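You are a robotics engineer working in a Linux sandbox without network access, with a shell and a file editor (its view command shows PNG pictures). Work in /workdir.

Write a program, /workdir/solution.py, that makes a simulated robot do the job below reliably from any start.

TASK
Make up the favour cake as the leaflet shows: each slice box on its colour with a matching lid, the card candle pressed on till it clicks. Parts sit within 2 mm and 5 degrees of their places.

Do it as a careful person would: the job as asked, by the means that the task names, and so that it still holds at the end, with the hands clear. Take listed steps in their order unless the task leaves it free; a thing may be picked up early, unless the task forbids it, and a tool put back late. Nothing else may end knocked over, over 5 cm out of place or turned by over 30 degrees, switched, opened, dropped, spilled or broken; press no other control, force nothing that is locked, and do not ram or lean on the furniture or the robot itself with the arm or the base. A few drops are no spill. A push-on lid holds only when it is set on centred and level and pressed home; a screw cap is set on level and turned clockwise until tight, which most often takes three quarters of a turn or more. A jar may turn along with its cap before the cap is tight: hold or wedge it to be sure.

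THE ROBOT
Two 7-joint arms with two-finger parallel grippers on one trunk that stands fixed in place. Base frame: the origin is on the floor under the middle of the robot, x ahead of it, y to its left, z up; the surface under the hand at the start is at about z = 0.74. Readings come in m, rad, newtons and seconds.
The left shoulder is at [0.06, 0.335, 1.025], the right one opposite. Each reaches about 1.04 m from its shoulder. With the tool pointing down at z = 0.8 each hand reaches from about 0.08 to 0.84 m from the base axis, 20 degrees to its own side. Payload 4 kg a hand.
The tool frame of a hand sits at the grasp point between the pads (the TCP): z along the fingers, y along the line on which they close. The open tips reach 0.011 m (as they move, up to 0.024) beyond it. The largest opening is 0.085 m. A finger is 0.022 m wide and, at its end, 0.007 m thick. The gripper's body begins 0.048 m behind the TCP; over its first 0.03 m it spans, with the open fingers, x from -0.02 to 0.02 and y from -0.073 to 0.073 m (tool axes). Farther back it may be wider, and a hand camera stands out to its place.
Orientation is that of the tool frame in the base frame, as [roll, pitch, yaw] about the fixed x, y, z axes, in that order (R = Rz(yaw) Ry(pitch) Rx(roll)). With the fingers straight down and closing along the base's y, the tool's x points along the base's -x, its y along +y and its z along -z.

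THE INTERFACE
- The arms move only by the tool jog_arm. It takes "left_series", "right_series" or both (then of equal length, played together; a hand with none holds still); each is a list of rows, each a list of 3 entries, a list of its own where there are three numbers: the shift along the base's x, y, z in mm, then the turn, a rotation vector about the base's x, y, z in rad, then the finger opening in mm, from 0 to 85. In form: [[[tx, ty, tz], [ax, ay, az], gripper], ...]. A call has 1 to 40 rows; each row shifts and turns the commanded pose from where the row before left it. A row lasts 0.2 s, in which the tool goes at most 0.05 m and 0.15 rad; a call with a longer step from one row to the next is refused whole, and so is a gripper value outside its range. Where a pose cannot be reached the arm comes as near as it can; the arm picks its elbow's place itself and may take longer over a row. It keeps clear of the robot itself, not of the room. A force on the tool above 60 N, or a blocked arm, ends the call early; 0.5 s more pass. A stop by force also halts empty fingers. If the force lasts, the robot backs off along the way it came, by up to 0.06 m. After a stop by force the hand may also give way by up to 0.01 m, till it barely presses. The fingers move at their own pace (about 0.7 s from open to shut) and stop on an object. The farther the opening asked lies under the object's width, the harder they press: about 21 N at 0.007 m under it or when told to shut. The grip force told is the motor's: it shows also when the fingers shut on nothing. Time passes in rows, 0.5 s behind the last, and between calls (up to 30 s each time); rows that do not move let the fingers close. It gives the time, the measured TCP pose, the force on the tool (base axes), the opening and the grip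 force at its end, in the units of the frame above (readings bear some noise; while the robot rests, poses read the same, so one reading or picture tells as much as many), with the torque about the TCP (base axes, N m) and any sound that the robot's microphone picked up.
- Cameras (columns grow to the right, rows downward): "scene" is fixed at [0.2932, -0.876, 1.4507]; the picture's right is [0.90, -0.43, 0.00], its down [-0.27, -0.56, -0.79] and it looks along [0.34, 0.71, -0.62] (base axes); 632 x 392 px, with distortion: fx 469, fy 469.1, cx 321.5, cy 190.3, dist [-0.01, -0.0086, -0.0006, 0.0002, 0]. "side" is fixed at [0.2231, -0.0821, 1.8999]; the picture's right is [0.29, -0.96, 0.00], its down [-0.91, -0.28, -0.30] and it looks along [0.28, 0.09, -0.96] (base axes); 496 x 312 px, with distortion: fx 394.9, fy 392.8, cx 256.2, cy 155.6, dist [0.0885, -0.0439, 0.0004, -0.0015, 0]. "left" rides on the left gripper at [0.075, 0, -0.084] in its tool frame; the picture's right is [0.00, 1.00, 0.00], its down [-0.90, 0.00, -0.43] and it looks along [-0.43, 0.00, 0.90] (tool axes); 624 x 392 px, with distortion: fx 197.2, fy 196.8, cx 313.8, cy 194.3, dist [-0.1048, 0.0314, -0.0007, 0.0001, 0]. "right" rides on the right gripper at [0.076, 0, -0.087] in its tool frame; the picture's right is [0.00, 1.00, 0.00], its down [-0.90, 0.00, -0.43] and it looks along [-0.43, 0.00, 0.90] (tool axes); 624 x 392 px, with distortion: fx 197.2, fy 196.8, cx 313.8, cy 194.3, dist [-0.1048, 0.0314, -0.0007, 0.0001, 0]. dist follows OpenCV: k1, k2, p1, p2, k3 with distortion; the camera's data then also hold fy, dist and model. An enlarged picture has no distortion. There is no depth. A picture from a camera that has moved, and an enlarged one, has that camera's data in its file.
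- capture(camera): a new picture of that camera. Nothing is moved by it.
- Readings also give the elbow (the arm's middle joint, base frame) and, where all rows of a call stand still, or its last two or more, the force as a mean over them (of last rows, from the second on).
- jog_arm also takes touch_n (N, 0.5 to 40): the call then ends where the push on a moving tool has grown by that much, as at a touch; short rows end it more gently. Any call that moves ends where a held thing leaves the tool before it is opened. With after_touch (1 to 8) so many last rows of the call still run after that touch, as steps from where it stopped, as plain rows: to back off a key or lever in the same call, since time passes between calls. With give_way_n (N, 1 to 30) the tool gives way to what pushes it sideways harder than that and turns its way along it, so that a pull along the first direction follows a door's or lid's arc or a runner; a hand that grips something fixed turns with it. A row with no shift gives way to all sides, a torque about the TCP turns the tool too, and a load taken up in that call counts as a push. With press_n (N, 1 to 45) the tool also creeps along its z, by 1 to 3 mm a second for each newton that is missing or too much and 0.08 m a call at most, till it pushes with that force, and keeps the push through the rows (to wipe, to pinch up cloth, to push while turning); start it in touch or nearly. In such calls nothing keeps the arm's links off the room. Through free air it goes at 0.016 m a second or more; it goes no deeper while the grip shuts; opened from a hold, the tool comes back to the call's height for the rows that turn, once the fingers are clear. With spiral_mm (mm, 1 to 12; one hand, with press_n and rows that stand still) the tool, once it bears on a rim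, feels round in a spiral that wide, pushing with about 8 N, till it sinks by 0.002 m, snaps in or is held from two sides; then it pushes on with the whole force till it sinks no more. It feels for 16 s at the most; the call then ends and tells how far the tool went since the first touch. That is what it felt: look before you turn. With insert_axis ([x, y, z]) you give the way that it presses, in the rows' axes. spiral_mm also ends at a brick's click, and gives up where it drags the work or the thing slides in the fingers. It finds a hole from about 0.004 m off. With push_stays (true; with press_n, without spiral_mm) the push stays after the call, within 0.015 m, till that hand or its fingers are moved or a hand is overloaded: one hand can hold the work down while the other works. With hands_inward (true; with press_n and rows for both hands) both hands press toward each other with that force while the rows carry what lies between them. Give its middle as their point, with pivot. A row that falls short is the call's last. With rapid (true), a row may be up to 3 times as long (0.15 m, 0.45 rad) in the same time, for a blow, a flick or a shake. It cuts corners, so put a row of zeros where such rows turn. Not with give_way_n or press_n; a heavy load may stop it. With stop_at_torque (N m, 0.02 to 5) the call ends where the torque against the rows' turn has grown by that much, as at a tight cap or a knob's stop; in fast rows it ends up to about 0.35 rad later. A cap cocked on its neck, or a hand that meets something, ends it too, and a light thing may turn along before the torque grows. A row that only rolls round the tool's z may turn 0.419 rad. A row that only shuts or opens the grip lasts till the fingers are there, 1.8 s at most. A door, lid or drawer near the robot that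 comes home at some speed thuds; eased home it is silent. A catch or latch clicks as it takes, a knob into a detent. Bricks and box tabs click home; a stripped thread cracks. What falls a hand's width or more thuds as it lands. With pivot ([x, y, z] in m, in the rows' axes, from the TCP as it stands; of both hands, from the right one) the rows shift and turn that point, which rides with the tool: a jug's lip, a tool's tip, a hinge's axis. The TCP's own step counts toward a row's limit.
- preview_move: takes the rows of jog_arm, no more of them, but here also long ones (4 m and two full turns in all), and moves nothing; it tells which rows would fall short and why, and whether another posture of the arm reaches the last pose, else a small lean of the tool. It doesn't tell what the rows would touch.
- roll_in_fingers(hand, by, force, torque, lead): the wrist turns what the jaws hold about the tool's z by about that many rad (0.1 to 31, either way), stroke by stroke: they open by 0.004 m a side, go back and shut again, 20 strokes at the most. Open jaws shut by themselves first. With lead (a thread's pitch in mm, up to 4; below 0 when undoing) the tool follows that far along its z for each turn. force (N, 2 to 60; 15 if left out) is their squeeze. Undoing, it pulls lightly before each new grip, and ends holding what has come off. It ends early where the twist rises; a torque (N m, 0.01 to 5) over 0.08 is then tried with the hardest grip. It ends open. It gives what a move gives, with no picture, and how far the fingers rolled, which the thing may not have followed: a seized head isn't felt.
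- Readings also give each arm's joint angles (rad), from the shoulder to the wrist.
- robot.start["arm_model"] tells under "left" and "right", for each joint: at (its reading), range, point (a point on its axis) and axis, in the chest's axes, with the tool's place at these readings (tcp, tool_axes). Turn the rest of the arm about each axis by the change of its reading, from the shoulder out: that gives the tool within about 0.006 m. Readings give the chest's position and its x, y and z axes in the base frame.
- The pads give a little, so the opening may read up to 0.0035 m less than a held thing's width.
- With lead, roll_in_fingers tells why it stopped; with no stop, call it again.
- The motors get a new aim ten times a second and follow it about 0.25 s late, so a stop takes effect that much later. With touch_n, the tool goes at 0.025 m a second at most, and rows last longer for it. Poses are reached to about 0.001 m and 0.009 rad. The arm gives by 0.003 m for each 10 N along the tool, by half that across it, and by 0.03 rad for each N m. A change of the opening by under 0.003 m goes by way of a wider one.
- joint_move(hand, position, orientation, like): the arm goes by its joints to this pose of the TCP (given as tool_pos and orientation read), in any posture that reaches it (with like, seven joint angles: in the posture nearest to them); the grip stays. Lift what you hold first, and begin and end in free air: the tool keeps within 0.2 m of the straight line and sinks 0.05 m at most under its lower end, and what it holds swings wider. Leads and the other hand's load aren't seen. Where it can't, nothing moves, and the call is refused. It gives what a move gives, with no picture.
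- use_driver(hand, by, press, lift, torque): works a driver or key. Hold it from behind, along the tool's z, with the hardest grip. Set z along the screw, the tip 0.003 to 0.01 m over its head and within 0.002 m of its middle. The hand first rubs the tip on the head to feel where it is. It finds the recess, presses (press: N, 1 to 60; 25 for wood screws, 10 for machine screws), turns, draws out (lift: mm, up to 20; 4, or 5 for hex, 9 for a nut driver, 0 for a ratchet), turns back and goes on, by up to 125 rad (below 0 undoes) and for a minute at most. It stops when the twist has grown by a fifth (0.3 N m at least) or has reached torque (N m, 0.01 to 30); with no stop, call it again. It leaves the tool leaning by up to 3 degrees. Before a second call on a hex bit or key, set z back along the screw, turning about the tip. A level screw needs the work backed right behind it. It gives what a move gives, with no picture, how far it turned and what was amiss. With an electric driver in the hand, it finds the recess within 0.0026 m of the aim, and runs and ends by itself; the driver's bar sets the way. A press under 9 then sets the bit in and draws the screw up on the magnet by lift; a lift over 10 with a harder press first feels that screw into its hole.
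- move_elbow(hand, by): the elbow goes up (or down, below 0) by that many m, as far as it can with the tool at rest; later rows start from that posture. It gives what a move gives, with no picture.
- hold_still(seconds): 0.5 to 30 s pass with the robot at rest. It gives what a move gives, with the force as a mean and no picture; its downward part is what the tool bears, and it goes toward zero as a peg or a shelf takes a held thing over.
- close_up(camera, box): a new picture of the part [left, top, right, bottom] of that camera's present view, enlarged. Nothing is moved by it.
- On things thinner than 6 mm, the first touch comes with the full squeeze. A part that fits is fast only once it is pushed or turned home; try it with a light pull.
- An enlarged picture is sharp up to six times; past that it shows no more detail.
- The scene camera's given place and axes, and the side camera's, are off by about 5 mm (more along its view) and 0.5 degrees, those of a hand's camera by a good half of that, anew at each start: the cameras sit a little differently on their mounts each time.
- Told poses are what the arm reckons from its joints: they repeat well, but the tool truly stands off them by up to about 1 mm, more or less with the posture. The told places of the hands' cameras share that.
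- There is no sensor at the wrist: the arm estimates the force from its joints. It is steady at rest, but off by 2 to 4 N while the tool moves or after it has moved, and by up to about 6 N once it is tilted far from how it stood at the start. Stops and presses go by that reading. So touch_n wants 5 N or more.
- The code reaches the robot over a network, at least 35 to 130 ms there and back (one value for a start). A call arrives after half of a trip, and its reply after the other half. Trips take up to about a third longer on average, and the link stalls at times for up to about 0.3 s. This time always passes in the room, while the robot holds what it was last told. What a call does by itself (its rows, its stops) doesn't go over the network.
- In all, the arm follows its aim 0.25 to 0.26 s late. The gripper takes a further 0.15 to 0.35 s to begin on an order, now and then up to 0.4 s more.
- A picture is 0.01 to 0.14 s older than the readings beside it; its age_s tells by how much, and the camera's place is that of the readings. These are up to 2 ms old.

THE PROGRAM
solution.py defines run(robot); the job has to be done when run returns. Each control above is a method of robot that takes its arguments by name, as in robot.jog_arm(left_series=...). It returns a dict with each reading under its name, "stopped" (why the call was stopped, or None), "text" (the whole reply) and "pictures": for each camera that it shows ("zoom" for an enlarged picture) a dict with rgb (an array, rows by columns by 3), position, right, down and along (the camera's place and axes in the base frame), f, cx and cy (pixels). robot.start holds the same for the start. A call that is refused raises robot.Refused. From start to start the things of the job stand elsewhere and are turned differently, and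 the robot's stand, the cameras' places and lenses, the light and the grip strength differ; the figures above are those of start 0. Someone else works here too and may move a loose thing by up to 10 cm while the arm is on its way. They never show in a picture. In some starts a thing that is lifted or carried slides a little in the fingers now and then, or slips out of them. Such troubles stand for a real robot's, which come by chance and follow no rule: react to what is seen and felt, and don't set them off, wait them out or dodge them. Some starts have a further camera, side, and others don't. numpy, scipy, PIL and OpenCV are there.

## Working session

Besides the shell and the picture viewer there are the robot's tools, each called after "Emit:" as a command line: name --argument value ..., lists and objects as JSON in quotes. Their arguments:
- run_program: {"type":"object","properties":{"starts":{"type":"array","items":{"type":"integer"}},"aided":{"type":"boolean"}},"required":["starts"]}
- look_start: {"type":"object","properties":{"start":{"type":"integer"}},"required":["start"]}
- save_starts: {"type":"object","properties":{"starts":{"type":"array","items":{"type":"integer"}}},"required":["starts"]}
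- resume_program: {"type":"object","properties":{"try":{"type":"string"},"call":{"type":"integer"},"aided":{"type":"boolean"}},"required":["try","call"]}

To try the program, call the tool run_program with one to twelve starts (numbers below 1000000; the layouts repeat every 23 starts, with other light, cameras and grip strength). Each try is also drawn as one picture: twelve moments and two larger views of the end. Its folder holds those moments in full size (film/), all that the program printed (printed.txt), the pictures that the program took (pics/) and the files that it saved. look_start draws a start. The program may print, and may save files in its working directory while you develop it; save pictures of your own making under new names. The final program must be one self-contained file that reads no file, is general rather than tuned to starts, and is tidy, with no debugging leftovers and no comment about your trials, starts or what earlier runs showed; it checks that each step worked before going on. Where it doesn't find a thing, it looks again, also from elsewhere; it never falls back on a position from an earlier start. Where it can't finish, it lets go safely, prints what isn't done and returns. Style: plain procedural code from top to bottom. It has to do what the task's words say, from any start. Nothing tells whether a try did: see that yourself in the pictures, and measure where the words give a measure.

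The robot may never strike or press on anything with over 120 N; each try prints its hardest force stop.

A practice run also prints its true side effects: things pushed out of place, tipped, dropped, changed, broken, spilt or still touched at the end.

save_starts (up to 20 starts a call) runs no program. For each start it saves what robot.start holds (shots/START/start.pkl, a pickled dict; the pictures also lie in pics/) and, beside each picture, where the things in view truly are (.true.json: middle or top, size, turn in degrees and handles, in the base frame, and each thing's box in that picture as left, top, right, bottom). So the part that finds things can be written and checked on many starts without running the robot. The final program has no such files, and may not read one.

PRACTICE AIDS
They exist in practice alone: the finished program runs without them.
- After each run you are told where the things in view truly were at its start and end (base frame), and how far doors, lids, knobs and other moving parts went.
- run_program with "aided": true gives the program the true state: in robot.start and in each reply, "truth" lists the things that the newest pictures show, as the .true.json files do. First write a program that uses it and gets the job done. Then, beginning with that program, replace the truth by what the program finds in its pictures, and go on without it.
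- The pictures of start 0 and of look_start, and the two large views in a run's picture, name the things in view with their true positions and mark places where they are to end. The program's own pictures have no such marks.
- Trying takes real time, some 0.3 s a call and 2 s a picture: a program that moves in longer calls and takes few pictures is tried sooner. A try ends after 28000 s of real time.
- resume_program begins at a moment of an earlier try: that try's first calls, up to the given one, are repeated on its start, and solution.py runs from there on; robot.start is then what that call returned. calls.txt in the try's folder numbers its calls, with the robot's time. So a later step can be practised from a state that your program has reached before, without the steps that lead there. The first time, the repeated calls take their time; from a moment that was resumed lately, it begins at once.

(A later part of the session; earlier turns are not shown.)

View /workdir/out/m_scene_0.png

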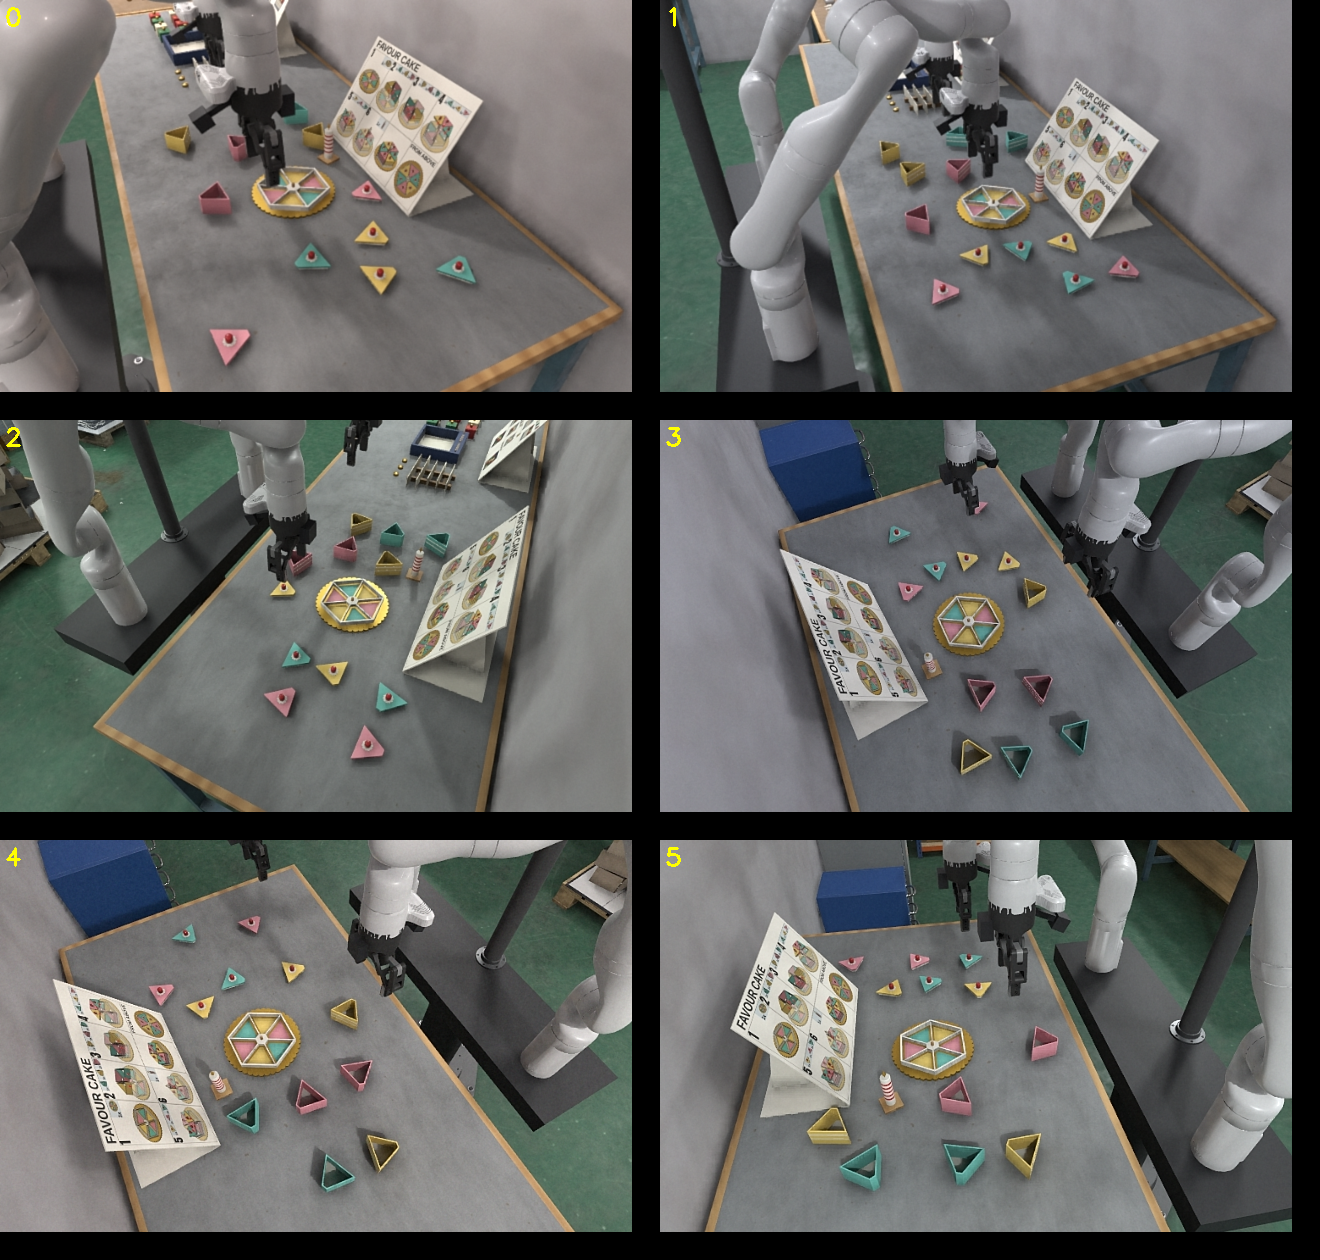

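View /workdir/out/m_scene_12.png

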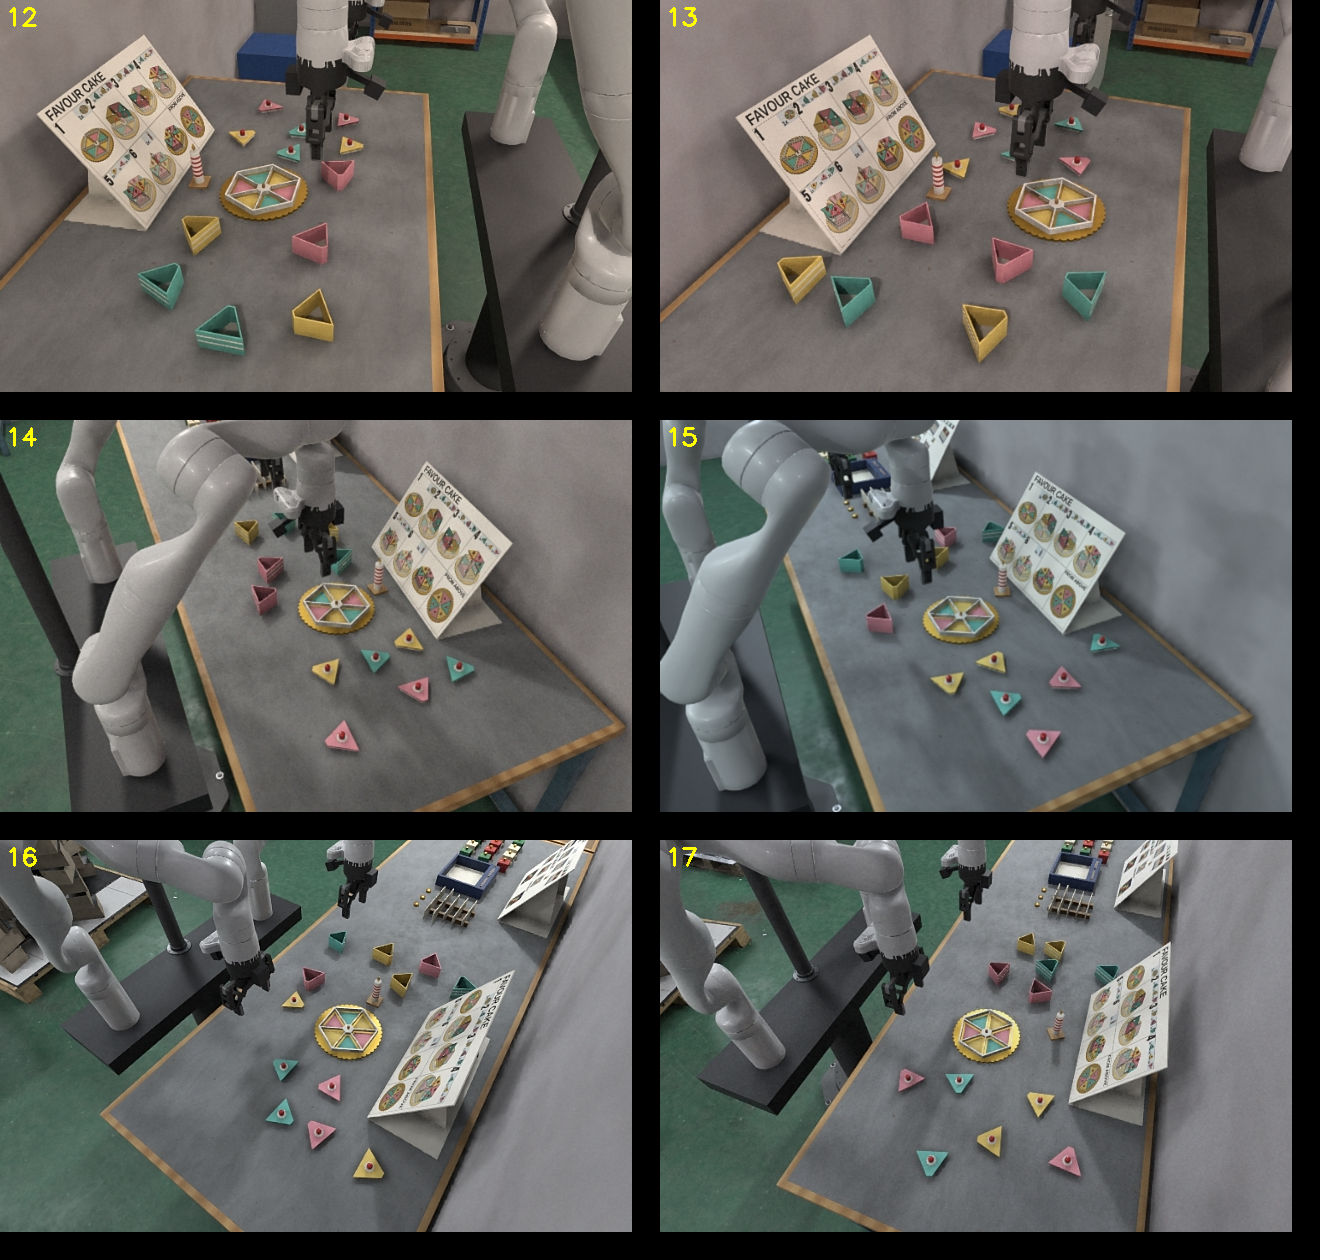

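```bash
cd /workdir; cat > dev/lib0.py <<'E'
import numpy as np, cv2, pickle
from scipy.spatial.transform import Rotation as Rot
def Rof(s,h): return Rot.from_euler('xyz',s[h+'_orientation']).as_matrix()
def down(yaw,tilt=0.0):
    return Rot.from_euler('z',yaw).as_matrix()@np.diag([-1.,1,-1])@Rot.from_euler('y',tilt).as_matrix()
ST={}
def go(robot,h,p,R=None,g=None,**kw):
    s=ST.get('s',robot.start)
    p0=np.array(s[h+'_tool_pos']);R0=Rof(s,h)
    if R is None:R=R0
    if g is None:g=ST.get(h,85)
    ST[h]=g
    d=np.array(p)-p0; w=Rot.from_matrix(R@R0.T).as_rotvec()
    n=int(max(np.linalg.norm(d)/0.04,np.linalg.norm(w)/0.14))+1
    r=robot.jog_arm(**{h+'_series':[[list(d*1000/n),list(w/n),g]]*n},**kw)
    ST['s']=r
    return r
def proj(c,P):
    P=np.array(P,float)-c['position']
    x=P@c['right']/(P@c['along']);y=P@c['down']/(P@c['along'])
    k=c.get('dist',np.zeros(5));r=x*x+y*y;q=1+k[0]*r+k[1]*r*r
    return c['cx']+c['f']*x*q,c['cy']+c.get('fy',c['f'])*y*q
def zoom(robot,cam,c,P,half):
    u,v=proj(c,P)
    r=robot.close_up(camera=cam,box=[int(u-half),int(v-half*.75),int(u+half),int(v+half*.75)])
    z=r['pictures']['zoom']
    print('zoom',cam,(u,v,half),{k:(v if k!='rgb' else v.shape) for k,v in z.items()},r['time_s'] if 'time_s' in r else None)
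    return z
E
cat dev/lib0.py > solution.py; cat >> solution.py <<'E'
def run(robot):
    print(robot.start['truth'])
    r=go(robot,'right',[0.55,-0.04,1.0],down(0,0.45))
    print(r['text'],r.keys(),r['pictures'].keys())
    r=robot.capture(camera='right'); print(r['text'],r.keys())
    c=r['pictures']['right']
    zoom(robot,'right',c,[0.89,-0.03,0.87],120)
    for y in (0.07,-0.13):
        for x,z in ((0.92,0.93),(0.85,0.81)):
            zoom(robot,'right',c,[x,y,z],56)
    r=go(robot,'right',[0.67,-0.02,0.88],down(0,-0.3))
    c=robot.capture(camera='right')['pictures']['right']
    zoom(robot,'right',c,[0.615,-0.02,0.75],130)
    zoom(robot,'right',c,[0.615,-0.02,0.76],40)
    r=go(robot,'right',[0.63,-0.256,0.84],down(0,0))
    c=robot.capture(camera='right')['pictures']['right']
    zoom(robot,'right',c,[0.551,-0.256,0.75],80)
    r=go(robot,'left',[0.62,0.192,0.86],down(0,0))
    c=robot.capture(camera='left')['pictures']['left']
    zoom(robot,'left',c,[0.544,0.192,0.78],80)
    c=robot.capture(camera='scene')['pictures']['scene']
    zoom(robot,'scene',c,[0.355,-0.375,0.75],30)
    zoom(robot,'scene',c,[0.42,0,0.76],30)
    zoom(robot,'scene',c,[0.756,0.072,0.8],35)
    r=go(robot,'right',[0.5,-0.4,1.0],down(0,0))
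    zoom(robot,'scene',c,[0.615,-0.02,0.76],50)
E
```

```text
(no output)
```

Emit:
run_program --starts '[0]' --aided true

```text
start 0: the program crashed; ended at 3 s after 3 calls; force stops 0; side effects: none; picture: runs/003_start0/film.png
truly, at the start (base frame, m): cake board middle [0.615, -0.02, 0.754], turned -90.0 degrees; pink slice box middle [0.544, 0.192, 0.762], turned -35.0 degrees; pink slice lid middle [0.765, -0.107, 0.754], turned -96.0 degrees; yellow slice box middle [0.751, 0.163, 0.762], turned -110.0 degrees; yellow slice lid middle [0.668, -0.356, 0.754], turned 92.0 degrees; teal slice box middle [0.623, 0.343, 0.762], turned -102.0 degrees; teal slice lid middle [0.551, -0.256, 0.754], turned -83.0 degrees; pink slice box middle [0.42, 0.0, 0.762], turned -86.0 degrees; pink slice lid middle [0.355, -0.375, 0.754], turned 95.0 degrees; yellow slice box middle [0.4, 0.31, 0.762], turned -112.0 degrees; yellow slice lid middle [0.712, -0.253, 0.754], turned 30.0 degrees; teal slice box middle [0.75, 0.309, 0.762], turned -79.0 degrees; teal slice lid middle [0.82, -0.403, 0.754], turned 129.0 degrees; card candle middle [0.756, 0.072, 0.8], turned -73.0 degrees; peg block middle [0.756, 0.072, 0.75], turned -73.0 degrees
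truly, at the end (base frame, m): cake board middle [0.615, -0.02, 0.754], turned -90.0 degrees; pink slice box middle [0.544, 0.192, 0.762], turned -35.0 degrees; pink slice lid middle [0.765, -0.107, 0.754], turned -96.0 degrees; yellow slice box middle [0.751, 0.163, 0.762], turned -110.0 degrees; yellow slice lid middle [0.668, -0.356, 0.754], turned 92.0 degrees; teal slice box middle [0.623, 0.343, 0.762], turned -102.0 degrees; teal slice lid middle [0.551, -0.256, 0.754], turned -83.0 degrees; pink slice box middle [0.42, 0.0, 0.762], turned -86.0 degrees; pink slice lid middle [0.355, -0.375, 0.754], turned 95.0 degrees; yellow slice box middle [0.4, 0.31, 0.762], turned -112.0 degrees; yellow slice lid middle [0.712, -0.253, 0.754], turned 30.0 degrees; teal slice box middle [0.75, 0.309, 0.762], turned -79.0 degrees; teal slice lid middle [0.82, -0.403, 0.754], turned 129.0 degrees; card candle middle [0.756, 0.072, 0.8], turned -73.0 degrees; peg block middle [0.756, 0.072, 0.75], turned -73.0 degrees; leaflet middle [0.913, -0.011, 0.873], turned -90.0 degrees
2, 0.8], 'size': [0.022, 0.022, 0.105], 'yaw': -73.0, 'tilt': 0, 'foot_top_z': [0.748, 0.853]}, {'name': 'peg block', 'centre': [0.756, 0.072, 0.75], 'size': [0.044, 0.044, 0.02], 'yaw': -73.0, 'tilt': 0, 'foot_top_z': [0.74, 0.76]}]
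time_s: 2.6
left_tool_pos: [0.5161, 0.1708, 0.9962]
left_orientation: [3.14, 0.0, -3.139]
left_contact_force: [2.1, -0.9, -1.1]
left_torque: [0.06, 0.39, 0.11]
left_width: 0.0852
left_grip_force: 0.0
left_joint angles: [-0.044, 0.529, -0.62, 1.417, 0.311, 1.295, 2.545]
left_elbow: [0.2689, 0.3459, 1.3901]
right_tool_pos: [0.5429, -0.0591, 1.0028]
right_orientation: [-3.14, -0.414, -3.14]
right_contact_force: [-0.9, -0.2, -1.6]
right_torque: [-0.15, -0.14, -0.08]
right_width: 0.0852
right_grip_force: 0.0
right_joint angles: [0.298, 1.045, -0.625, 0.459, 0.293, 2.054, 2.505]
right_elbow: [0.4079, -0.2301, 1.239]
right hand out of reach, approached as far as the arm can: row 7 (row 7: joint 6 at its end (1 is at the shoulder); short by 0.02 m and 0.035 rad)
right joints allow a turn about the tool's z of: [5.76, -0.524]
chest position: [0.0, 0.0002, 1.0249]
chest axes: [[1.0, 0.0, 0.0], [0.0, 1.0, 0.0], [0.0, 0.0, 1.0]] dict_keys(['stopped', 'text', 'time_s', 'left_tool_pos', 'left_orientation', 'left_contact_force', 'left_torque', 'left_width', 'left_grip_force', 'left_joint angles', 'left_elbow', 'right_tool_pos', 'right_orientation', 'right_contact_force', 'right_torque', 'right_width', 'right_grip_force', 'right_joint angles', 'right_elbow', 'right hand out of reach, approached as far as the arm can', "right joints allow a turn about the tool's z of", 'chest position', 'chest axes', 'truth', 'pictures']) dict_keys([])
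taken dict_keys(['stopped', 'text', 'taken', 'truth', 'pictures'])
Traceback (most recent call last):
  File "solution.py", line 35, in run
    zoom(robot,'right',c,[0.89,-0.03,0.87],120)
    ~~~~^^^^^^^^^^^^^^^^^^^^^^^^^^^^^^^^^^^^^^^
  File "solution.py", line 25, in zoom
    r=robot.close_up(camera=cam,box=[int(u-half),int(v-half*.75),int(u+half),int(v+half*.75)])
Refused: 550 is not a number from 0 to 392
```

```bash
cd /workdir; python3 - <<'E'
s=open('dev/lib0.py').read()
s=s.replace("box=[int(u-half),int(v-half*.75),int(u+half),int(v+half*.75)]","box=[max(0,int(u-half)),max(0,int(v-half*.75)),min(c['rgb'].shape[1],int(u+half)),min(c['rgb'].shape[0],int(v+half*.75))]")
open('dev/lib0.py','w').write(s)
E
cat dev/lib0.py > solution.py; cat >> solution.py <<'E'
def run(robot):
    c=robot.start['pictures']['scene']
    zoom(robot,'scene',c,[0.89,-0.01,0.87],100)
    for y in (0.09,-0.11):
        for x,z in ((0.95,0.93),(0.86,0.81)):
            zoom(robot,'scene',c,[x,y,z],48)
    c=robot.start['pictures']['side']
    zoom(robot,'side',c,[0.89,-0.01,0.87],85)
    r=go(robot,'left',[0.5,0.3,1.0],down(0,0))
    r=go(robot,'right',[0.67,-0.02,0.88],down(0,-0.3))
    print(r['text'])
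    c=robot.capture(camera='right')['pictures']['right']
    zoom(robot,'right',c,[0.615,-0.02,0.75],130)
    zoom(robot,'right',c,[0.615,-0.02,0.76],40)
    r=go(robot,'right',[0.63,-0.256,0.84],down(0,0))
    c=robot.capture(camera='right')['pictures']['right']
    zoom(robot,'right',c,[0.551,-0.256,0.75],80)
    r=go(robot,'left',[0.62,0.192,0.86],down(0,0))
    c=robot.capture(camera='left')['pictures']['left']
    zoom(robot,'left',c,[0.544,0.192,0.78],80)
    c=robot.capture(camera='scene')['pictures']['scene']
    zoom(robot,'scene',c,[0.355,-0.375,0.75],30)
    zoom(robot,'scene',c,[0.42,0,0.76],30)
    r=go(robot,'right',[0.35,-0.3,1.1],down(0,0))
    zoom(robot,'scene',c,[0.756,0.072,0.8],35)
    zoom(robot,'scene',c,[0.615,-0.02,0.76],50)
E
```

```text
(no output)
```

Emit:
run_program --starts '[0]' --aided true

```text
start 0: the program ran to its end; ended at 13 s after 23 calls; force stops 0; side effects: none; picture: runs/004_start0/film.png
truly, at the start (base frame, m): cake board middle [0.615, -0.02, 0.754], turned -90.0 degrees; pink slice box middle [0.544, 0.192, 0.762], turned -35.0 degrees; pink slice lid middle [0.765, -0.107, 0.754], turned -96.0 degrees; yellow slice box middle [0.751, 0.163, 0.762], turned -110.0 degrees; yellow slice lid middle [0.668, -0.356, 0.754], turned 92.0 degrees; teal slice box middle [0.623, 0.343, 0.762], turned -102.0 degrees; teal slice lid middle [0.551, -0.256, 0.754], turned -83.0 degrees; pink slice box middle [0.42, 0.0, 0.762], turned -86.0 degrees; pink slice lid middle [0.355, -0.375, 0.754], turned 95.0 degrees; yellow slice box middle [0.4, 0.31, 0.762], turned -112.0 degrees; yellow slice lid middle [0.712, -0.253, 0.754], turned 30.0 degrees; teal slice box middle [0.75, 0.309, 0.762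], turned -79.0 degrees; teal slice lid middle [0.82, -0.403, 0.754], turned 129.0 degrees; card candle middle [0.756, 0.072, 0.8], turned -73.0 degrees; peg block middle [0.756, 0.072, 0.75], turned -73.0 degrees
truly, at the end (base frame, m): cake board middle [0.615, -0.02, 0.754], turned -90.0 degrees; pink slice box middle [0.544, 0.192, 0.762], turned -35.0 degrees; pink slice lid middle [0.765, -0.107, 0.754], turned -96.0 degrees; yellow slice box middle [0.751, 0.163, 0.762], turned -110.0 degrees; yellow slice lid middle [0.668, -0.356, 0.754], turned 92.0 degrees; teal slice box middle [0.623, 0.343, 0.762], turned -102.0 degrees; teal slice lid middle [0.551, -0.256, 0.754], turned -83.0 degrees; pink slice box middle [0.42, 0.0, 0.762], turned -86.0 degrees; pink slice lid middle [0.355, -0.375, 0.754], turned 95.0 degrees; yellow slice box middle [0.4, 0.31, 0.762], turned -112.0 degrees; yellow slice lid middle [0.712, -0.253, 0.754], turned 30.0 degrees; teal slice box middle [0.75, 0.309, 0.762], turned -79.0 degrees; teal slice lid middle [0.82, -0.403, 0.754], turned 129.0 degrees; card candle middle [0.756, 0.072, 0.8], turned -73.0 degrees; peg block middle [0.756, 0.072, 0.75], turned -73.0 degrees; leaflet middle [0.913, -0.011, 0.873], turned -90.0 degrees
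384.0, 'cx': 309.4, 'cy': 414.2, 'age_s': 0.052, 'rgb': (388, 624, 3)} None
zoom right (np.float64(315.1053500234546), np.float64(87.12262233762469), 40) {'position': array([ 0.5716, -0.0213,  0.9416]), 'right': array([0.0011, 1.    , 0.0013]), 'down': array([ 0.7344, -0.0017,  0.6787]), 'along': array([ 6.787e-01,  1.000e-04, -7.344e-01]), 'f': 1159.1, 'cx': 304.4, 'cy': 850.3, 'age_s': 0.045, 'rgb': (388, 624, 3)} None
zoom right (np.float64(314.0849813633715), np.float64(100.21352494108103), 80) {'position': array([ 0.552 , -0.2575,  0.9254]), 'right': array([-0.0048,  1.    ,  0.0025]), 'down': array([0.9002, 0.0033, 0.4354]), 'along': array([ 0.4352,  0.0043, -0.9002]), 'f': 583.5, 'cx': 311.4, 'cy': 490.3, 'age_s': 0.05, 'rgb': (388, 624, 3)} None
zoom left (np.float64(312.5508351183735), np.float64(99.69952224149125), 80) {'position': array([0.5457, 0.193 , 0.9463]), 'right': array([ 4.e-04,  1.e+00, -1.e-04]), 'down': array([ 9.017e-01, -3.000e-04,  4.324e-01]), 'along': array([ 4.324e-01, -2.000e-04, -9.017e-01]), 'f': 582.9, 'cx': 317.9, 'cy': 493.2, 'age_s': 0.044, 'rgb': (388, 624, 3)} None
zoom scene (np.float64(228.22603064541016), np.float64(338.5600020948778), 30) {'position': array([ 0.2932, -0.876 ,  1.4507]), 'right': array([ 0.9015, -0.4328,  0.    ]), 'down': array([-0.2671, -0.5564, -0.7868]), 'along': array([ 0.3405,  0.7093, -0.6172]), 'f': 4026.4, 'cx': 1120.7, 'cy': -1080.3, 'age_s': 0.049, 'rgb': (389, 632, 3)} None
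zoom scene (np.float64(207.71031361495778), np.float64(199.82727115132803), 30) {'position': array([ 0.2932, -0.876 ,  1.4507]), 'right': array([ 0.9015, -0.4328,  0.    ]), 'down': array([-0.2671, -0.5564, -0.7868]), 'along': array([ 0.3405,  0.7093, -0.6172]), 'f': 4056.5, 'cx': 1306.9, 'cy': 114.7, 'age_s': 0.099, 'rgb': (389, 632, 3)} None
zoom scene (np.float64(324.1347315523359), np.float64(137.32209626559637), 35) {'position': array([ 0.2932, -0.876 ,  1.4507]), 'right': array([ 0.9015, -0.4328,  0.    ]), 'down': array([-0.2671, -0.5564, -0.7868]), 'along': array([ 0.3405,  0.7093, -0.6172]), 'f': 3512.5, 'cx': 297.3, 'cy': 593.8, 'age_s': 0.057, 'rgb': (389, 632, 3)} None
zoom scene (np.float64(288.5233020235946), np.float64(182.58965352750823), 50) {'position': array([ 0.2932, -0.876 ,  1.4507]), 'right': array([ 0.9015, -0.4328,  0.    ]), 'down': array([-0.2671, -0.5564, -0.7868]), 'along': array([ 0.3405,  0.7093, -0.6172]), 'f': 2434.8, 'cx': 490.1, 'cy': 234.9, 'age_s': 0.05, 'rgb': (389, 632, 3)} None
```

```bash
cd /workdir; ls runs/004_start0 runs/004_start0/pics; cat runs/004_start0/calls.txt | cut -c1-200; cat > dev/tile.py <<'E'
import sys,cv2,numpy as np
def tile(fs,out,cols=2,scale=1.0):
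    ims=[]
    for f in fs:
        im=cv2.imread(f) if isinstance(f,str) else f
        if scale!=1: im=cv2.resize(im,None,fx=scale,fy=scale,interpolation=cv2.INTER_AREA if scale<1 else cv2.INTER_CUBIC)
        im=im.copy()
        if isinstance(f,str): cv2.putText(im,f.split('/')[-1][:-4],(3,14),0,0.45,(0,255,255),1)
        ims.append(im)
    H=max(i.shape[0] for i in ims);W=max(i.shape[1] for i in ims)
    rows=(len(ims)+cols-1)//cols
    c=np.zeros((rows*H,cols*W,3),np.uint8)
    for k,i in enumerate(ims): c[k//cols*H:k//cols*H+i.shape[0],k%cols*W:k%cols*W+i.shape[1]]=i
    cv2.imwrite(out,c)
if __name__=='__main__': tile(sys.argv[4:],sys.argv[1],int(sys.argv[2]),float(sys.argv[3]))
E
F=(runs/004_start0/pics/*zoom*.png); python3 dev/tile.py out/a.png 2 1 ${F[@]:0:6};  python3 dev/tile.py out/b.png 2 1 ${F[@]:6:8}
```

```text
runs/004_start0:
calls.txt
film
film.png
pics
printed.txt
solution.py

runs/004_start0/pics:
000_left.json
000_left.png
000_right.json
000_right.png
000_scene.json
000_scene.png
000_side.json
000_side.png
001_zoom.json
001_zoom.png
002_zoom.json
002_zoom.png
003_zoom.json
003_zoom.png
004_zoom.json
004_zoom.png
005_zoom.json
005_zoom.png
006_zoom.json
006_zoom.png
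009_right.json
009_right.png
011_zoom.json
011_zoom.png
012_zoom.json
012_zoom.png
014_right.json
014_right.png
015_zoom.json
015_zoom.png
017_left.json
017_left.png
018_zoom.json
018_zoom.png
019_scene.json
019_scene.png
020_zoom.json
020_zoom.png
021_zoom.json
021_zoom.png
023_zoom.json
023_zoom.png
024_zoom.json
024_zoom.png
1 0.1 s close_up
2 0.1 s close_up
3 0.1 s close_up
4 0.2 s close_up
5 0.2 s close_up
6 0.3 s close_up
7 1.7 s jog_arm
8 5.0 s jog_arm
9 5.0 s capture
10 5.1 s close_up
11 5.1 s close_up
12 7.1 s jog_arm
13 7.1 s capture
14 7.2 s close_up
15 9.7 s jog_arm
16 9.7 s capture
17 9.8 s close_up
18 9.8 s capture
19 9.9 s close_up
20 9.9 s close_up
21 13.2 s jog_arm
22 13.3 s close_up
23 13.3 s close_up
```

View /workdir/out/a.png

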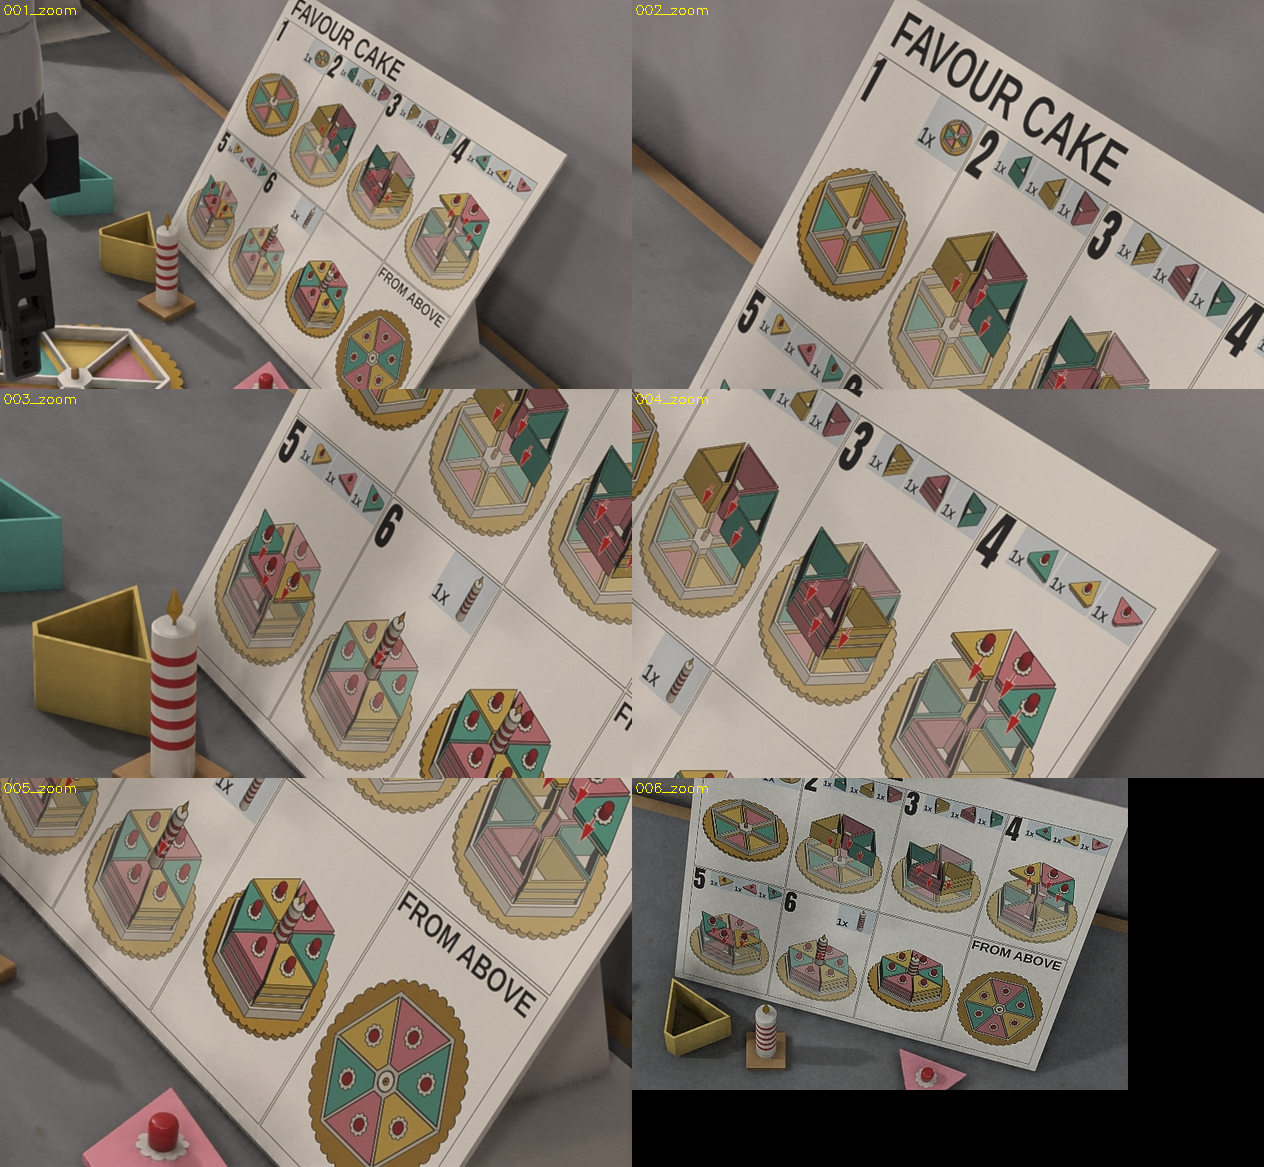

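View /workdir/out/b.png

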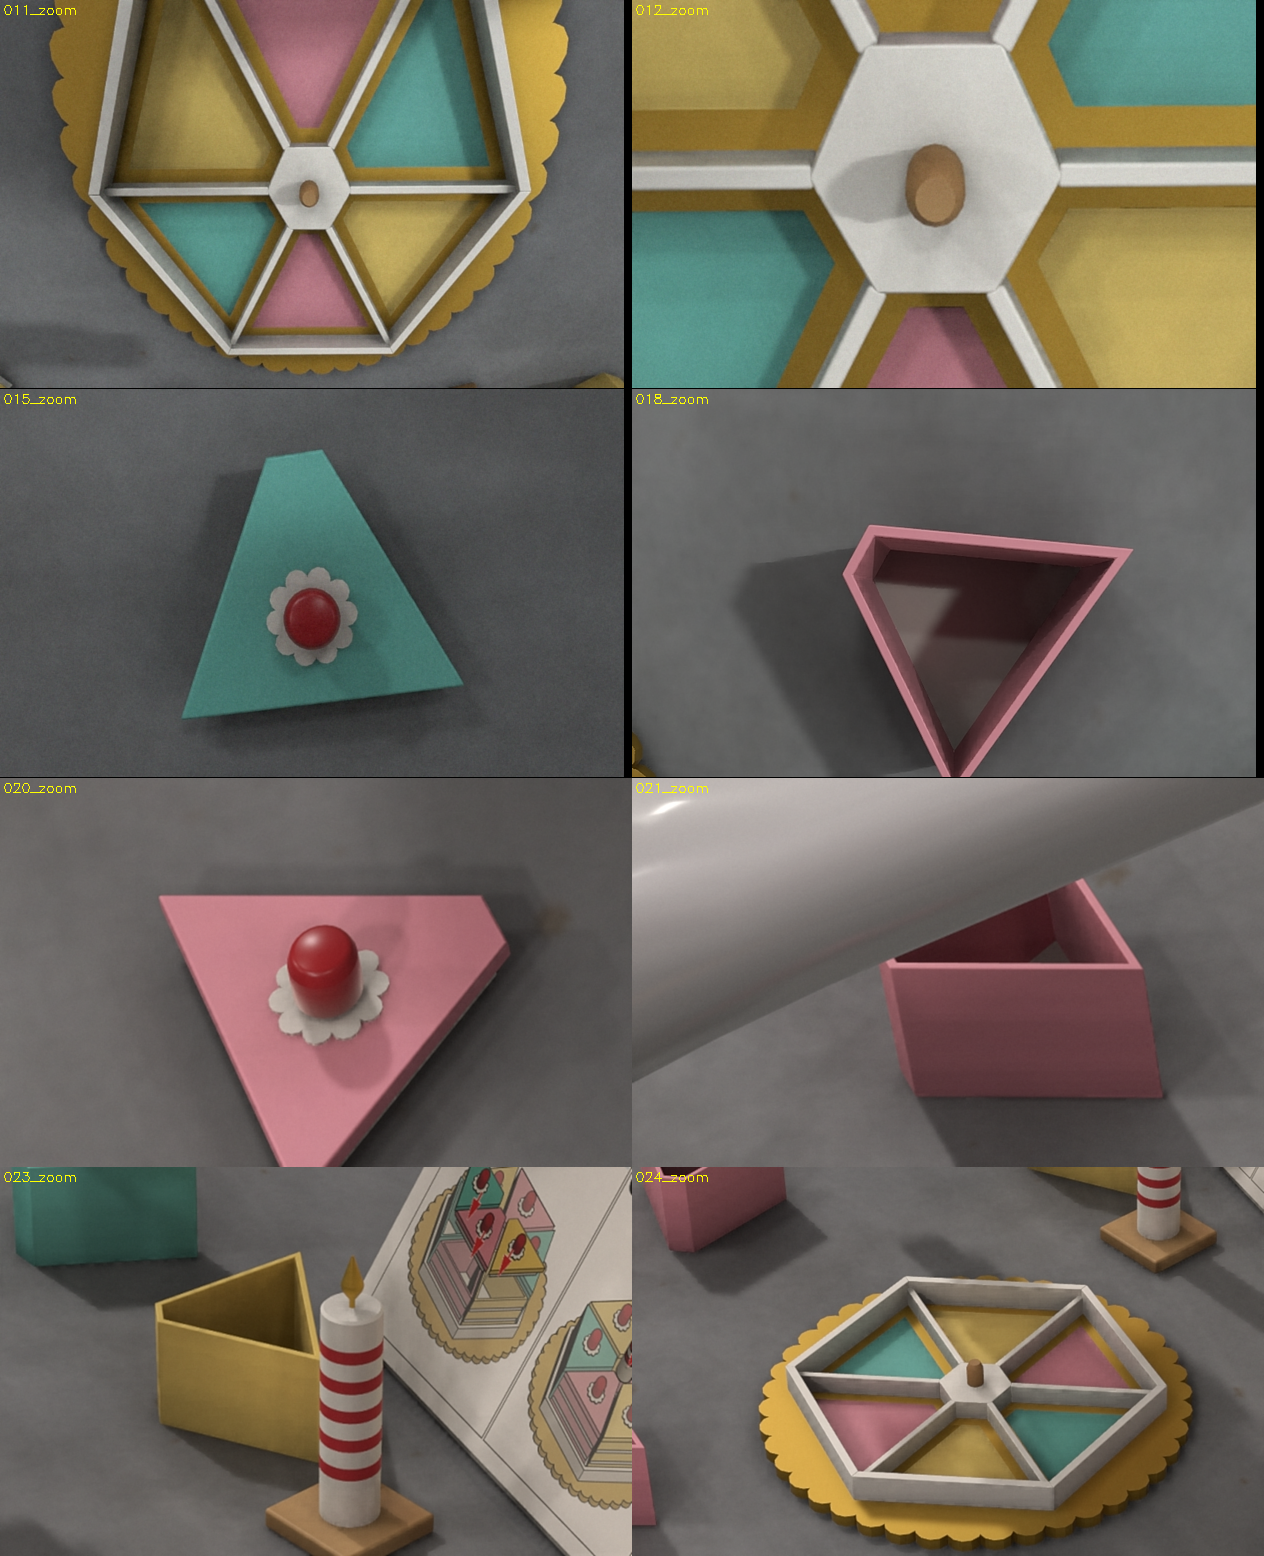

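```bash
cd /workdir
cat dev/lib0.py > solution.py; cat >> solution.py <<'E'
LOG=[]
def camof(h):
    s=ST['s'];c=robot_.start['pictures'][h];R0=Rof(robot_.start,h);p0=np.array(robot_.start[h+'_tool_pos'])
    D=Rof(s,h)@R0.T
    return dict(c,position=np.array(s[h+'_tool_pos'])+D@(c['position']-p0),right=D@c['right'],down=D@c['down'],along=D@c['along'])
def shot(h,P,rad,tag):
    c=camof(h) if h in('left','right') else robot_.start['pictures'][h]
    pts=[proj(c,np.array(P)+rad*np.array(d)) for d in [(1,0,0),(-1,0,0),(0,1,0),(0,-1,0),(.7,.7,0),(.7,-.7,0),(-.7,.7,0),(-.7,-.7,0),(0,0,.5),(0,0,-.5)]]
    lo=np.min(pts,0);hi=np.max(pts,0);H,W=c['rgb'].shape[:2]
    r=robot_.close_up(camera=h,box=[max(0,int(lo[0])),max(0,int(lo[1])),min(W,int(hi[0])),min(H,int(hi[1]))])
    LOG.append(dict(tag=tag,cam=h,pic=r['pictures']['zoom'],s={k:v for k,v in ST['s'].items() if k!='pictures'},truth=r.get('truth')))
def view(h,P,yaw,tilt,dist,rad,tag):
    R=down(yaw,tilt); ray=R@np.array([-0.2,0,0.98])
    p=np.array(P)-ray*dist-R@np.array([0.075,0,-0.085])
    r=go(robot_,h,p,R)
    print(tag,round(yaw,2),r[h+'_joint angles'],[l for l in r['text'].split('\n') if 'reach' in l or 'allow' in l],np.round(np.array(r[h+'_tool_pos'])-p,4))
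    shot(h,P,rad,tag)
def run(robot):
    global robot_; robot_=robot
    print(robot.preview_move(left_series=[[[400,0,-200],[0,0,0],85],[[-300,0,0],[0,0,-3],85],[[0,0,0],[0,0,-3],85]]))
    print(robot.preview_move(left_series=[[[40,0,-20],[0,0,0],85]]))
    B=[0.615,-0.02,0.75]
    go(robot,'right',[0.4,-0.4,1.0])
    for yaw,tilt,d in ((0,0,.25),(-1.5,0,.24),(-3,0.2,.25),(-4.5,0,.24),(-3,-0.3,.24),(-1.5,0.3,.24),(-0.3,-0.3,.2)):
        view('left',B,yaw,tilt,d,0.11,'board')
    for yaw,tilt in ((0,0),(-1.5,0.3),(-3,-0.3),(-4.5,-0.3),(-3,0),(-1.5,-0.4),(0,-0.4)):
        view('left',[0.544,0.192,0.765],yaw,tilt,.2,0.06,'box')
    go(robot,'left',[0.4,0.35,1.0],down(0))
    for yaw,tilt,d in ((0,0,.25),(-1.5,0,.24),(-3,0.2,.25),(-4.5,0,.24),(-3,-0.3,.24),(-1.5,0.3,.24),(0,-0.3,.2)):
        view('right',B,yaw,tilt,d,0.11,'board')
    shot('right',[0.756,0.072,0.8],0.08,'candle')
    for yaw,tilt in ((0,0),(-1.5,0.3),(-3,-0.6),(-4.5,-0.3),(-3,0),(-1.5,-0.7),(0,-0.4)):
        view('right',[0.551,-0.256,0.755],yaw,tilt,.19,0.055,'lid')
    for yaw,g in ((-0.35,20),(-1.92,20),(-1.92,85)):
        go(robot,'right',[0.5,-0.3,0.9],down(yaw),g)
        shot('scene',[0.5,-0.3,1.0],0.15,'hand')
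    pickle.dump(LOG,open('log.pkl','wb'))
E
```

```text
(no output)
```

Emit:
run_program --starts '[0]' --aided true

```text
start 0: the program ran to its end; ended at 97 s after 67 calls; force stops 0; side effects: none; picture: runs/005_start0/film.png
truly, at the start (base frame, m): cake board middle [0.615, -0.02, 0.754], turned -90.0 degrees; pink slice box middle [0.544, 0.192, 0.762], turned -35.0 degrees; pink slice lid middle [0.765, -0.107, 0.754], turned -96.0 degrees; yellow slice box middle [0.751, 0.163, 0.762], turned -110.0 degrees; yellow slice lid middle [0.668, -0.356, 0.754], turned 92.0 degrees; teal slice box middle [0.623, 0.343, 0.762], turned -102.0 degrees; teal slice lid middle [0.551, -0.256, 0.754], turned -83.0 degrees; pink slice box middle [0.42, 0.0, 0.762], turned -86.0 degrees; pink slice lid middle [0.355, -0.375, 0.754], turned 95.0 degrees; yellow slice box middle [0.4, 0.31, 0.762], turned -112.0 degrees; yellow slice lid middle [0.712, -0.253, 0.754], turned 30.0 degrees; teal slice box middle [0.75, 0.309, 0.762], turned -79.0 degrees; teal slice lid middle [0.82, -0.403, 0.754], turned 129.0 degrees; card candle middle [0.756, 0.072, 0.8], turned -73.0 degrees; peg block middle [0.756, 0.072, 0.75], turned -73.0 degrees
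truly, at the end (base frame, m): cake board middle [0.615, -0.02, 0.754], turned -90.0 degrees; pink slice box middle [0.544, 0.192, 0.762], turned -35.0 degrees; pink slice lid middle [0.765, -0.107, 0.754], turned -96.0 degrees; yellow slice box middle [0.751, 0.163, 0.762], turned -110.0 degrees; yellow slice lid middle [0.668, -0.356, 0.754], turned 92.0 degrees; teal slice box middle [0.623, 0.343, 0.762], turned -102.0 degrees; teal slice lid middle [0.551, -0.256, 0.754], turned -83.0 degrees; pink slice box middle [0.42, 0.0, 0.762], turned -86.0 degrees; pink slice lid middle [0.355, -0.375, 0.754], turned 95.0 degrees; yellow slice box middle [0.4, 0.31, 0.762], turned -112.0 degrees; yellow slice lid middle [0.712, -0.253, 0.754], turned 30.0 degrees; teal slice box middle [0.75, 0.309, 0.762], turned -79.0 degrees; teal slice lid middle [0.82, -0.403, 0.754], turned 129.0 degrees; card candle middle [0.756, 0.072, 0.8], turned -73.0 degrees; brass button middle [0.503, 0.69, 0.746], turned -90.0 degrees
: [5.76, -2.094]"] [-0.0002  0.0005 -0.0002]
box 0 [0.958, 0.529, 0.831, 2.039, -0.754, 0.419, -2.766] ["left joints allow a turn about the tool's z of: [6.283, -0.698]"] [-0.      0.0002  0.0002]
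board 0 [0.218, 1.129, -1.044, 0.726, 0.897, 1.588, 2.314] ["right joints allow a turn about the tool's z of: [5.76, -0.698]"] [ 0.0002 -0.0022  0.0009]
board -1.5 [0.166, 1.016, -0.853, 0.948, 0.703, 1.428, 0.806] ["right joints allow a turn about the tool's z of: [4.363, -2.443]"] [-0.0003  0.0013 -0.0015]
board -3 [0.297, 0.712, -0.522, 1.428, 0.546, 0.958, -0.829] ["right joints allow a turn about the tool's z of: [3.316, -4.189]"] [-0.0003  0.0003  0.0003]
board -4.5 [0.471, 0.944, -0.206, 0.84, 0.168, 1.37, -1.986] ["right joints allow a turn about the tool's z of: [1.222, -5.411]"] [ 0.001  -0.0002  0.0006]
board -3 [0.49, 1.312, 1.621, 0.038, -1.733, 2.046, -0.634] ['right hand out of reach, approached as far as the arm can: row 10 (row 10: joint 4, 6 at its end (1 is at the shoulder); short by 0.004 m and 0.14 rad)', "right joints allow a turn about the tool's z of: [2.443, -3.665]"] [-0.0068  0.0036 -0.0013]
board -1.5 [0.78, 1.094, 1.292, 1.239, -1.304, 1.623, 2.021] ["right joints allow a turn about the tool's z of: [5.061, -1.047]"] [0.0001 0.0013 0.0003]
board 0 [1.044, 0.899, 0.894, 1.395, -0.696, 0.888, 3.058] ["right joints allow a turn about the tool's z of: [6.283, -1.047]"] [-0.0015  0.0006 -0.0003]
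lid 0 [0.187, 0.703, 0.084, 1.471, -0.066, 0.963, 3.061] ["right joints allow a turn about the tool's z of: [6.283, -0.698]"] [0.     0.     0.0014]
lid -1.5 [-0.068, 0.71, 0.161, 1.588, -0.482, 0.991, 2.126] ["right joints allow a turn about the tool's z of: [5.76, -2.094]"] [ 0.0008 -0.     -0.0001]
lid -3 [0.302, 1.216, 0.623, 0.618, -0.469, 2.0, 0.208] ["right joints allow a turn about the tool's z of: [3.316, -3.142]"] [-0.0002 -0.0004 -0.001 ]
lid -4.5 [0.506, 0.829, 0.932, 1.593, -0.941, 1.33, -0.668] ["right joints allow a turn about the tool's z of: [2.618, -5.411]"] [-0.0005  0.0001  0.0006]
lid -3 [0.632, 0.658, 0.747, 1.768, -0.545, 0.929, 0.49] ["right joints allow a turn about the tool's z of: [4.014, -4.014]"] [-0.0002 -0.0001  0.0002]
lid -1.5 [0.902, 0.942, 0.616, 1.398, 0.173, 1.185, 1.119] ["right joints allow a turn about the tool's z of: [5.061, -2.443]"] [-0.0001 -0.0003  0.0002]
lid 0 [0.065, 0.471, -0.178, 2.039, 0.583, 0.295, 2.403] ["right joints allow a turn about the tool's z of: [6.283, -1.222]"] [0.0005 0.0001 0.0006]
```

```bash
cd /workdir; head -16 runs/005_start0/printed.txt | cut -c1-700 | sed "s/'truth.*//"; F=(runs/005_start0/pics/*zoom*.png); echo ${#F[@]}; python3 dev/tile.py out/a.png 5 0.42 ${F[@]:0:29};  python3 - <<'E'
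import pickle,cv2,numpy as np
L=pickle.load(open('runs/005_start0/log.pkl','rb'))
ims=[]
for l in L[-3:]:
    ims.append(cv2.resize((255*(l['pic']['rgb'][:,170:460,::-1]/255.)**0.6).astype(np.uint8),None,fx=1.5,fy=1.5))
cv2.imwrite('out/b.png',np.hstack(ims))
E
```

```text
{'stopped': None, 'text': 'left hand would fall short: row 1, 2, 3 (row 1: joint 4 at its end (1 is at the shoulder); short by 0.172 m and 0.0 rad; another posture of the arm reaches the last pose)', 'left hand would fall short': 'row 1, 2, 3 (row 1: joint 4 at its end (1 is at the shoulder); short by 0.172 m and 0.0 rad; another posture of the arm reaches the last pose)', 
{'stopped': None, 'text': 'every row is in reach', 'every row is in reach': '', 
board 0 [0.426, 1.087, -0.506, 0.559, 0.445, 1.557, 2.454] ["left joints allow a turn about the tool's z of: [0.698, -5.76]"] [-0.0002 -0.0004  0.0005]
board -1.5 [0.321, 1.297, -1.529, 0.604, 1.381, 1.773, 3.054] ['left hand out of reach, approached as far as the arm can: row 7 (row 7: joint 7 at its end (1 is at the shoulder); short by 0.003 m and 0.105 rad)', "left joints allow a turn about the tool's z of: [0.0, -6.109]"] [0.0097 0.0124 0.0043]
board -3 [0.326, 1.351, -1.735, 0.607, 1.578, 1.843, 3.06] ['left hand out of reach, approached as far as the arm can: row 1 (row 1: joint 7 at its end (1 is at the shoulder); short by 0.004 m and 0.122 rad)', "left joints allow a turn about the tool's z of: [0.0, -6.109]"] [ 0.0673 -0.0067  0.0027]
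board -4.5 [0.162, 1.309, -1.623, 0.881, 1.405, 1.773, 0.288] ["left joints allow a turn about the tool's z of: [2.618, -3.316]"] [0.0005 0.001  0.0003]
board -3 [0.51, 1.34, -1.466, 0.026, 1.374, 1.979, -0.161] ['left hand out of reach, approached as far as the arm can: row 8 (row 8: joint 4 at its end (1 is at the shoulder); short by 0.004 m and 0.122 rad)', "left joints allow a turn about the tool's z of: [3.142, -2.793]"] [-0.011   0.0089 -0.0009]
board -1.5 [0.663, 1.346, -1.18, 0.04, 1.309, 1.89, -1.634] ['left hand out of reach, approached as far as the arm can: row 11 (row 11: joint 4 at its end (1 is at the shoulder); short by 0.006 m and 0.14 rad)', "left joints allow a turn about the tool's z of: [4.712, -1.396]"] [-0.0004  0.0286  0.0048]
board -0.3 [0.939, 0.85, 0.649, 1.332, -0.555, 0.833, -3.058] ["left joints allow a turn about the tool's z of: [6.283, -0.175]"] [-0.     -0.0009  0.001 ]
box 0 [0.709, 0.798, 0.824, 1.456, -0.611, 1.152, -2.93] ["left joints allow a turn about the tool's z of: [6.283, -0.349]"] [-0.0009  0.0007 -0.0005]
box -1.5 [0.82, 0.857, 0.553, 1.299, -0.148, 1.216, -1.986] ["left joints allow a turn about the tool's z of: [5.76, -1.571]"] [ 0.0004 -0.0013  0.0001]
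box -3 [0.215, 0.808, 0.002, 1.216, -0.103, 1.398, -0.321] ["left joints allow a turn about the tool's z of: [4.014, -3.316]"] [-0.0001  0.0005 -0.0002]
box -4.5 [0.293, 0.749, -0.236, 1.37, 0.412, 1.26, 0.712] ["left joints allow a turn about the tool's z of: [2.793, -4.887]"] [ 0.0005 -0.0011 -0.0003]
box -3 [0.321, 0.562, 0.031, 1.679, -0.028, 0.901, -0.428] ["left joints allow a turn about the tool's z of: [4.363, -3.491]"] [-0.0001  0.0003 -0.0004]
box -1.5 [0.138, 0.597, 0.192, 1.698, -0.644, 0.935, -1.211] ["left joints allow a turn about the tool's z of: [5.76, -2.094]"] [-0.0002  0.0005 -0.0002]
box 0 [0.958, 0.529, 0.831, 2.039, -0.754, 0.419, -2.766] ["left joints allow a turn about the tool's z of: [6.283, -0.698]"] [-0.      0.0002  0.0002]
32
```

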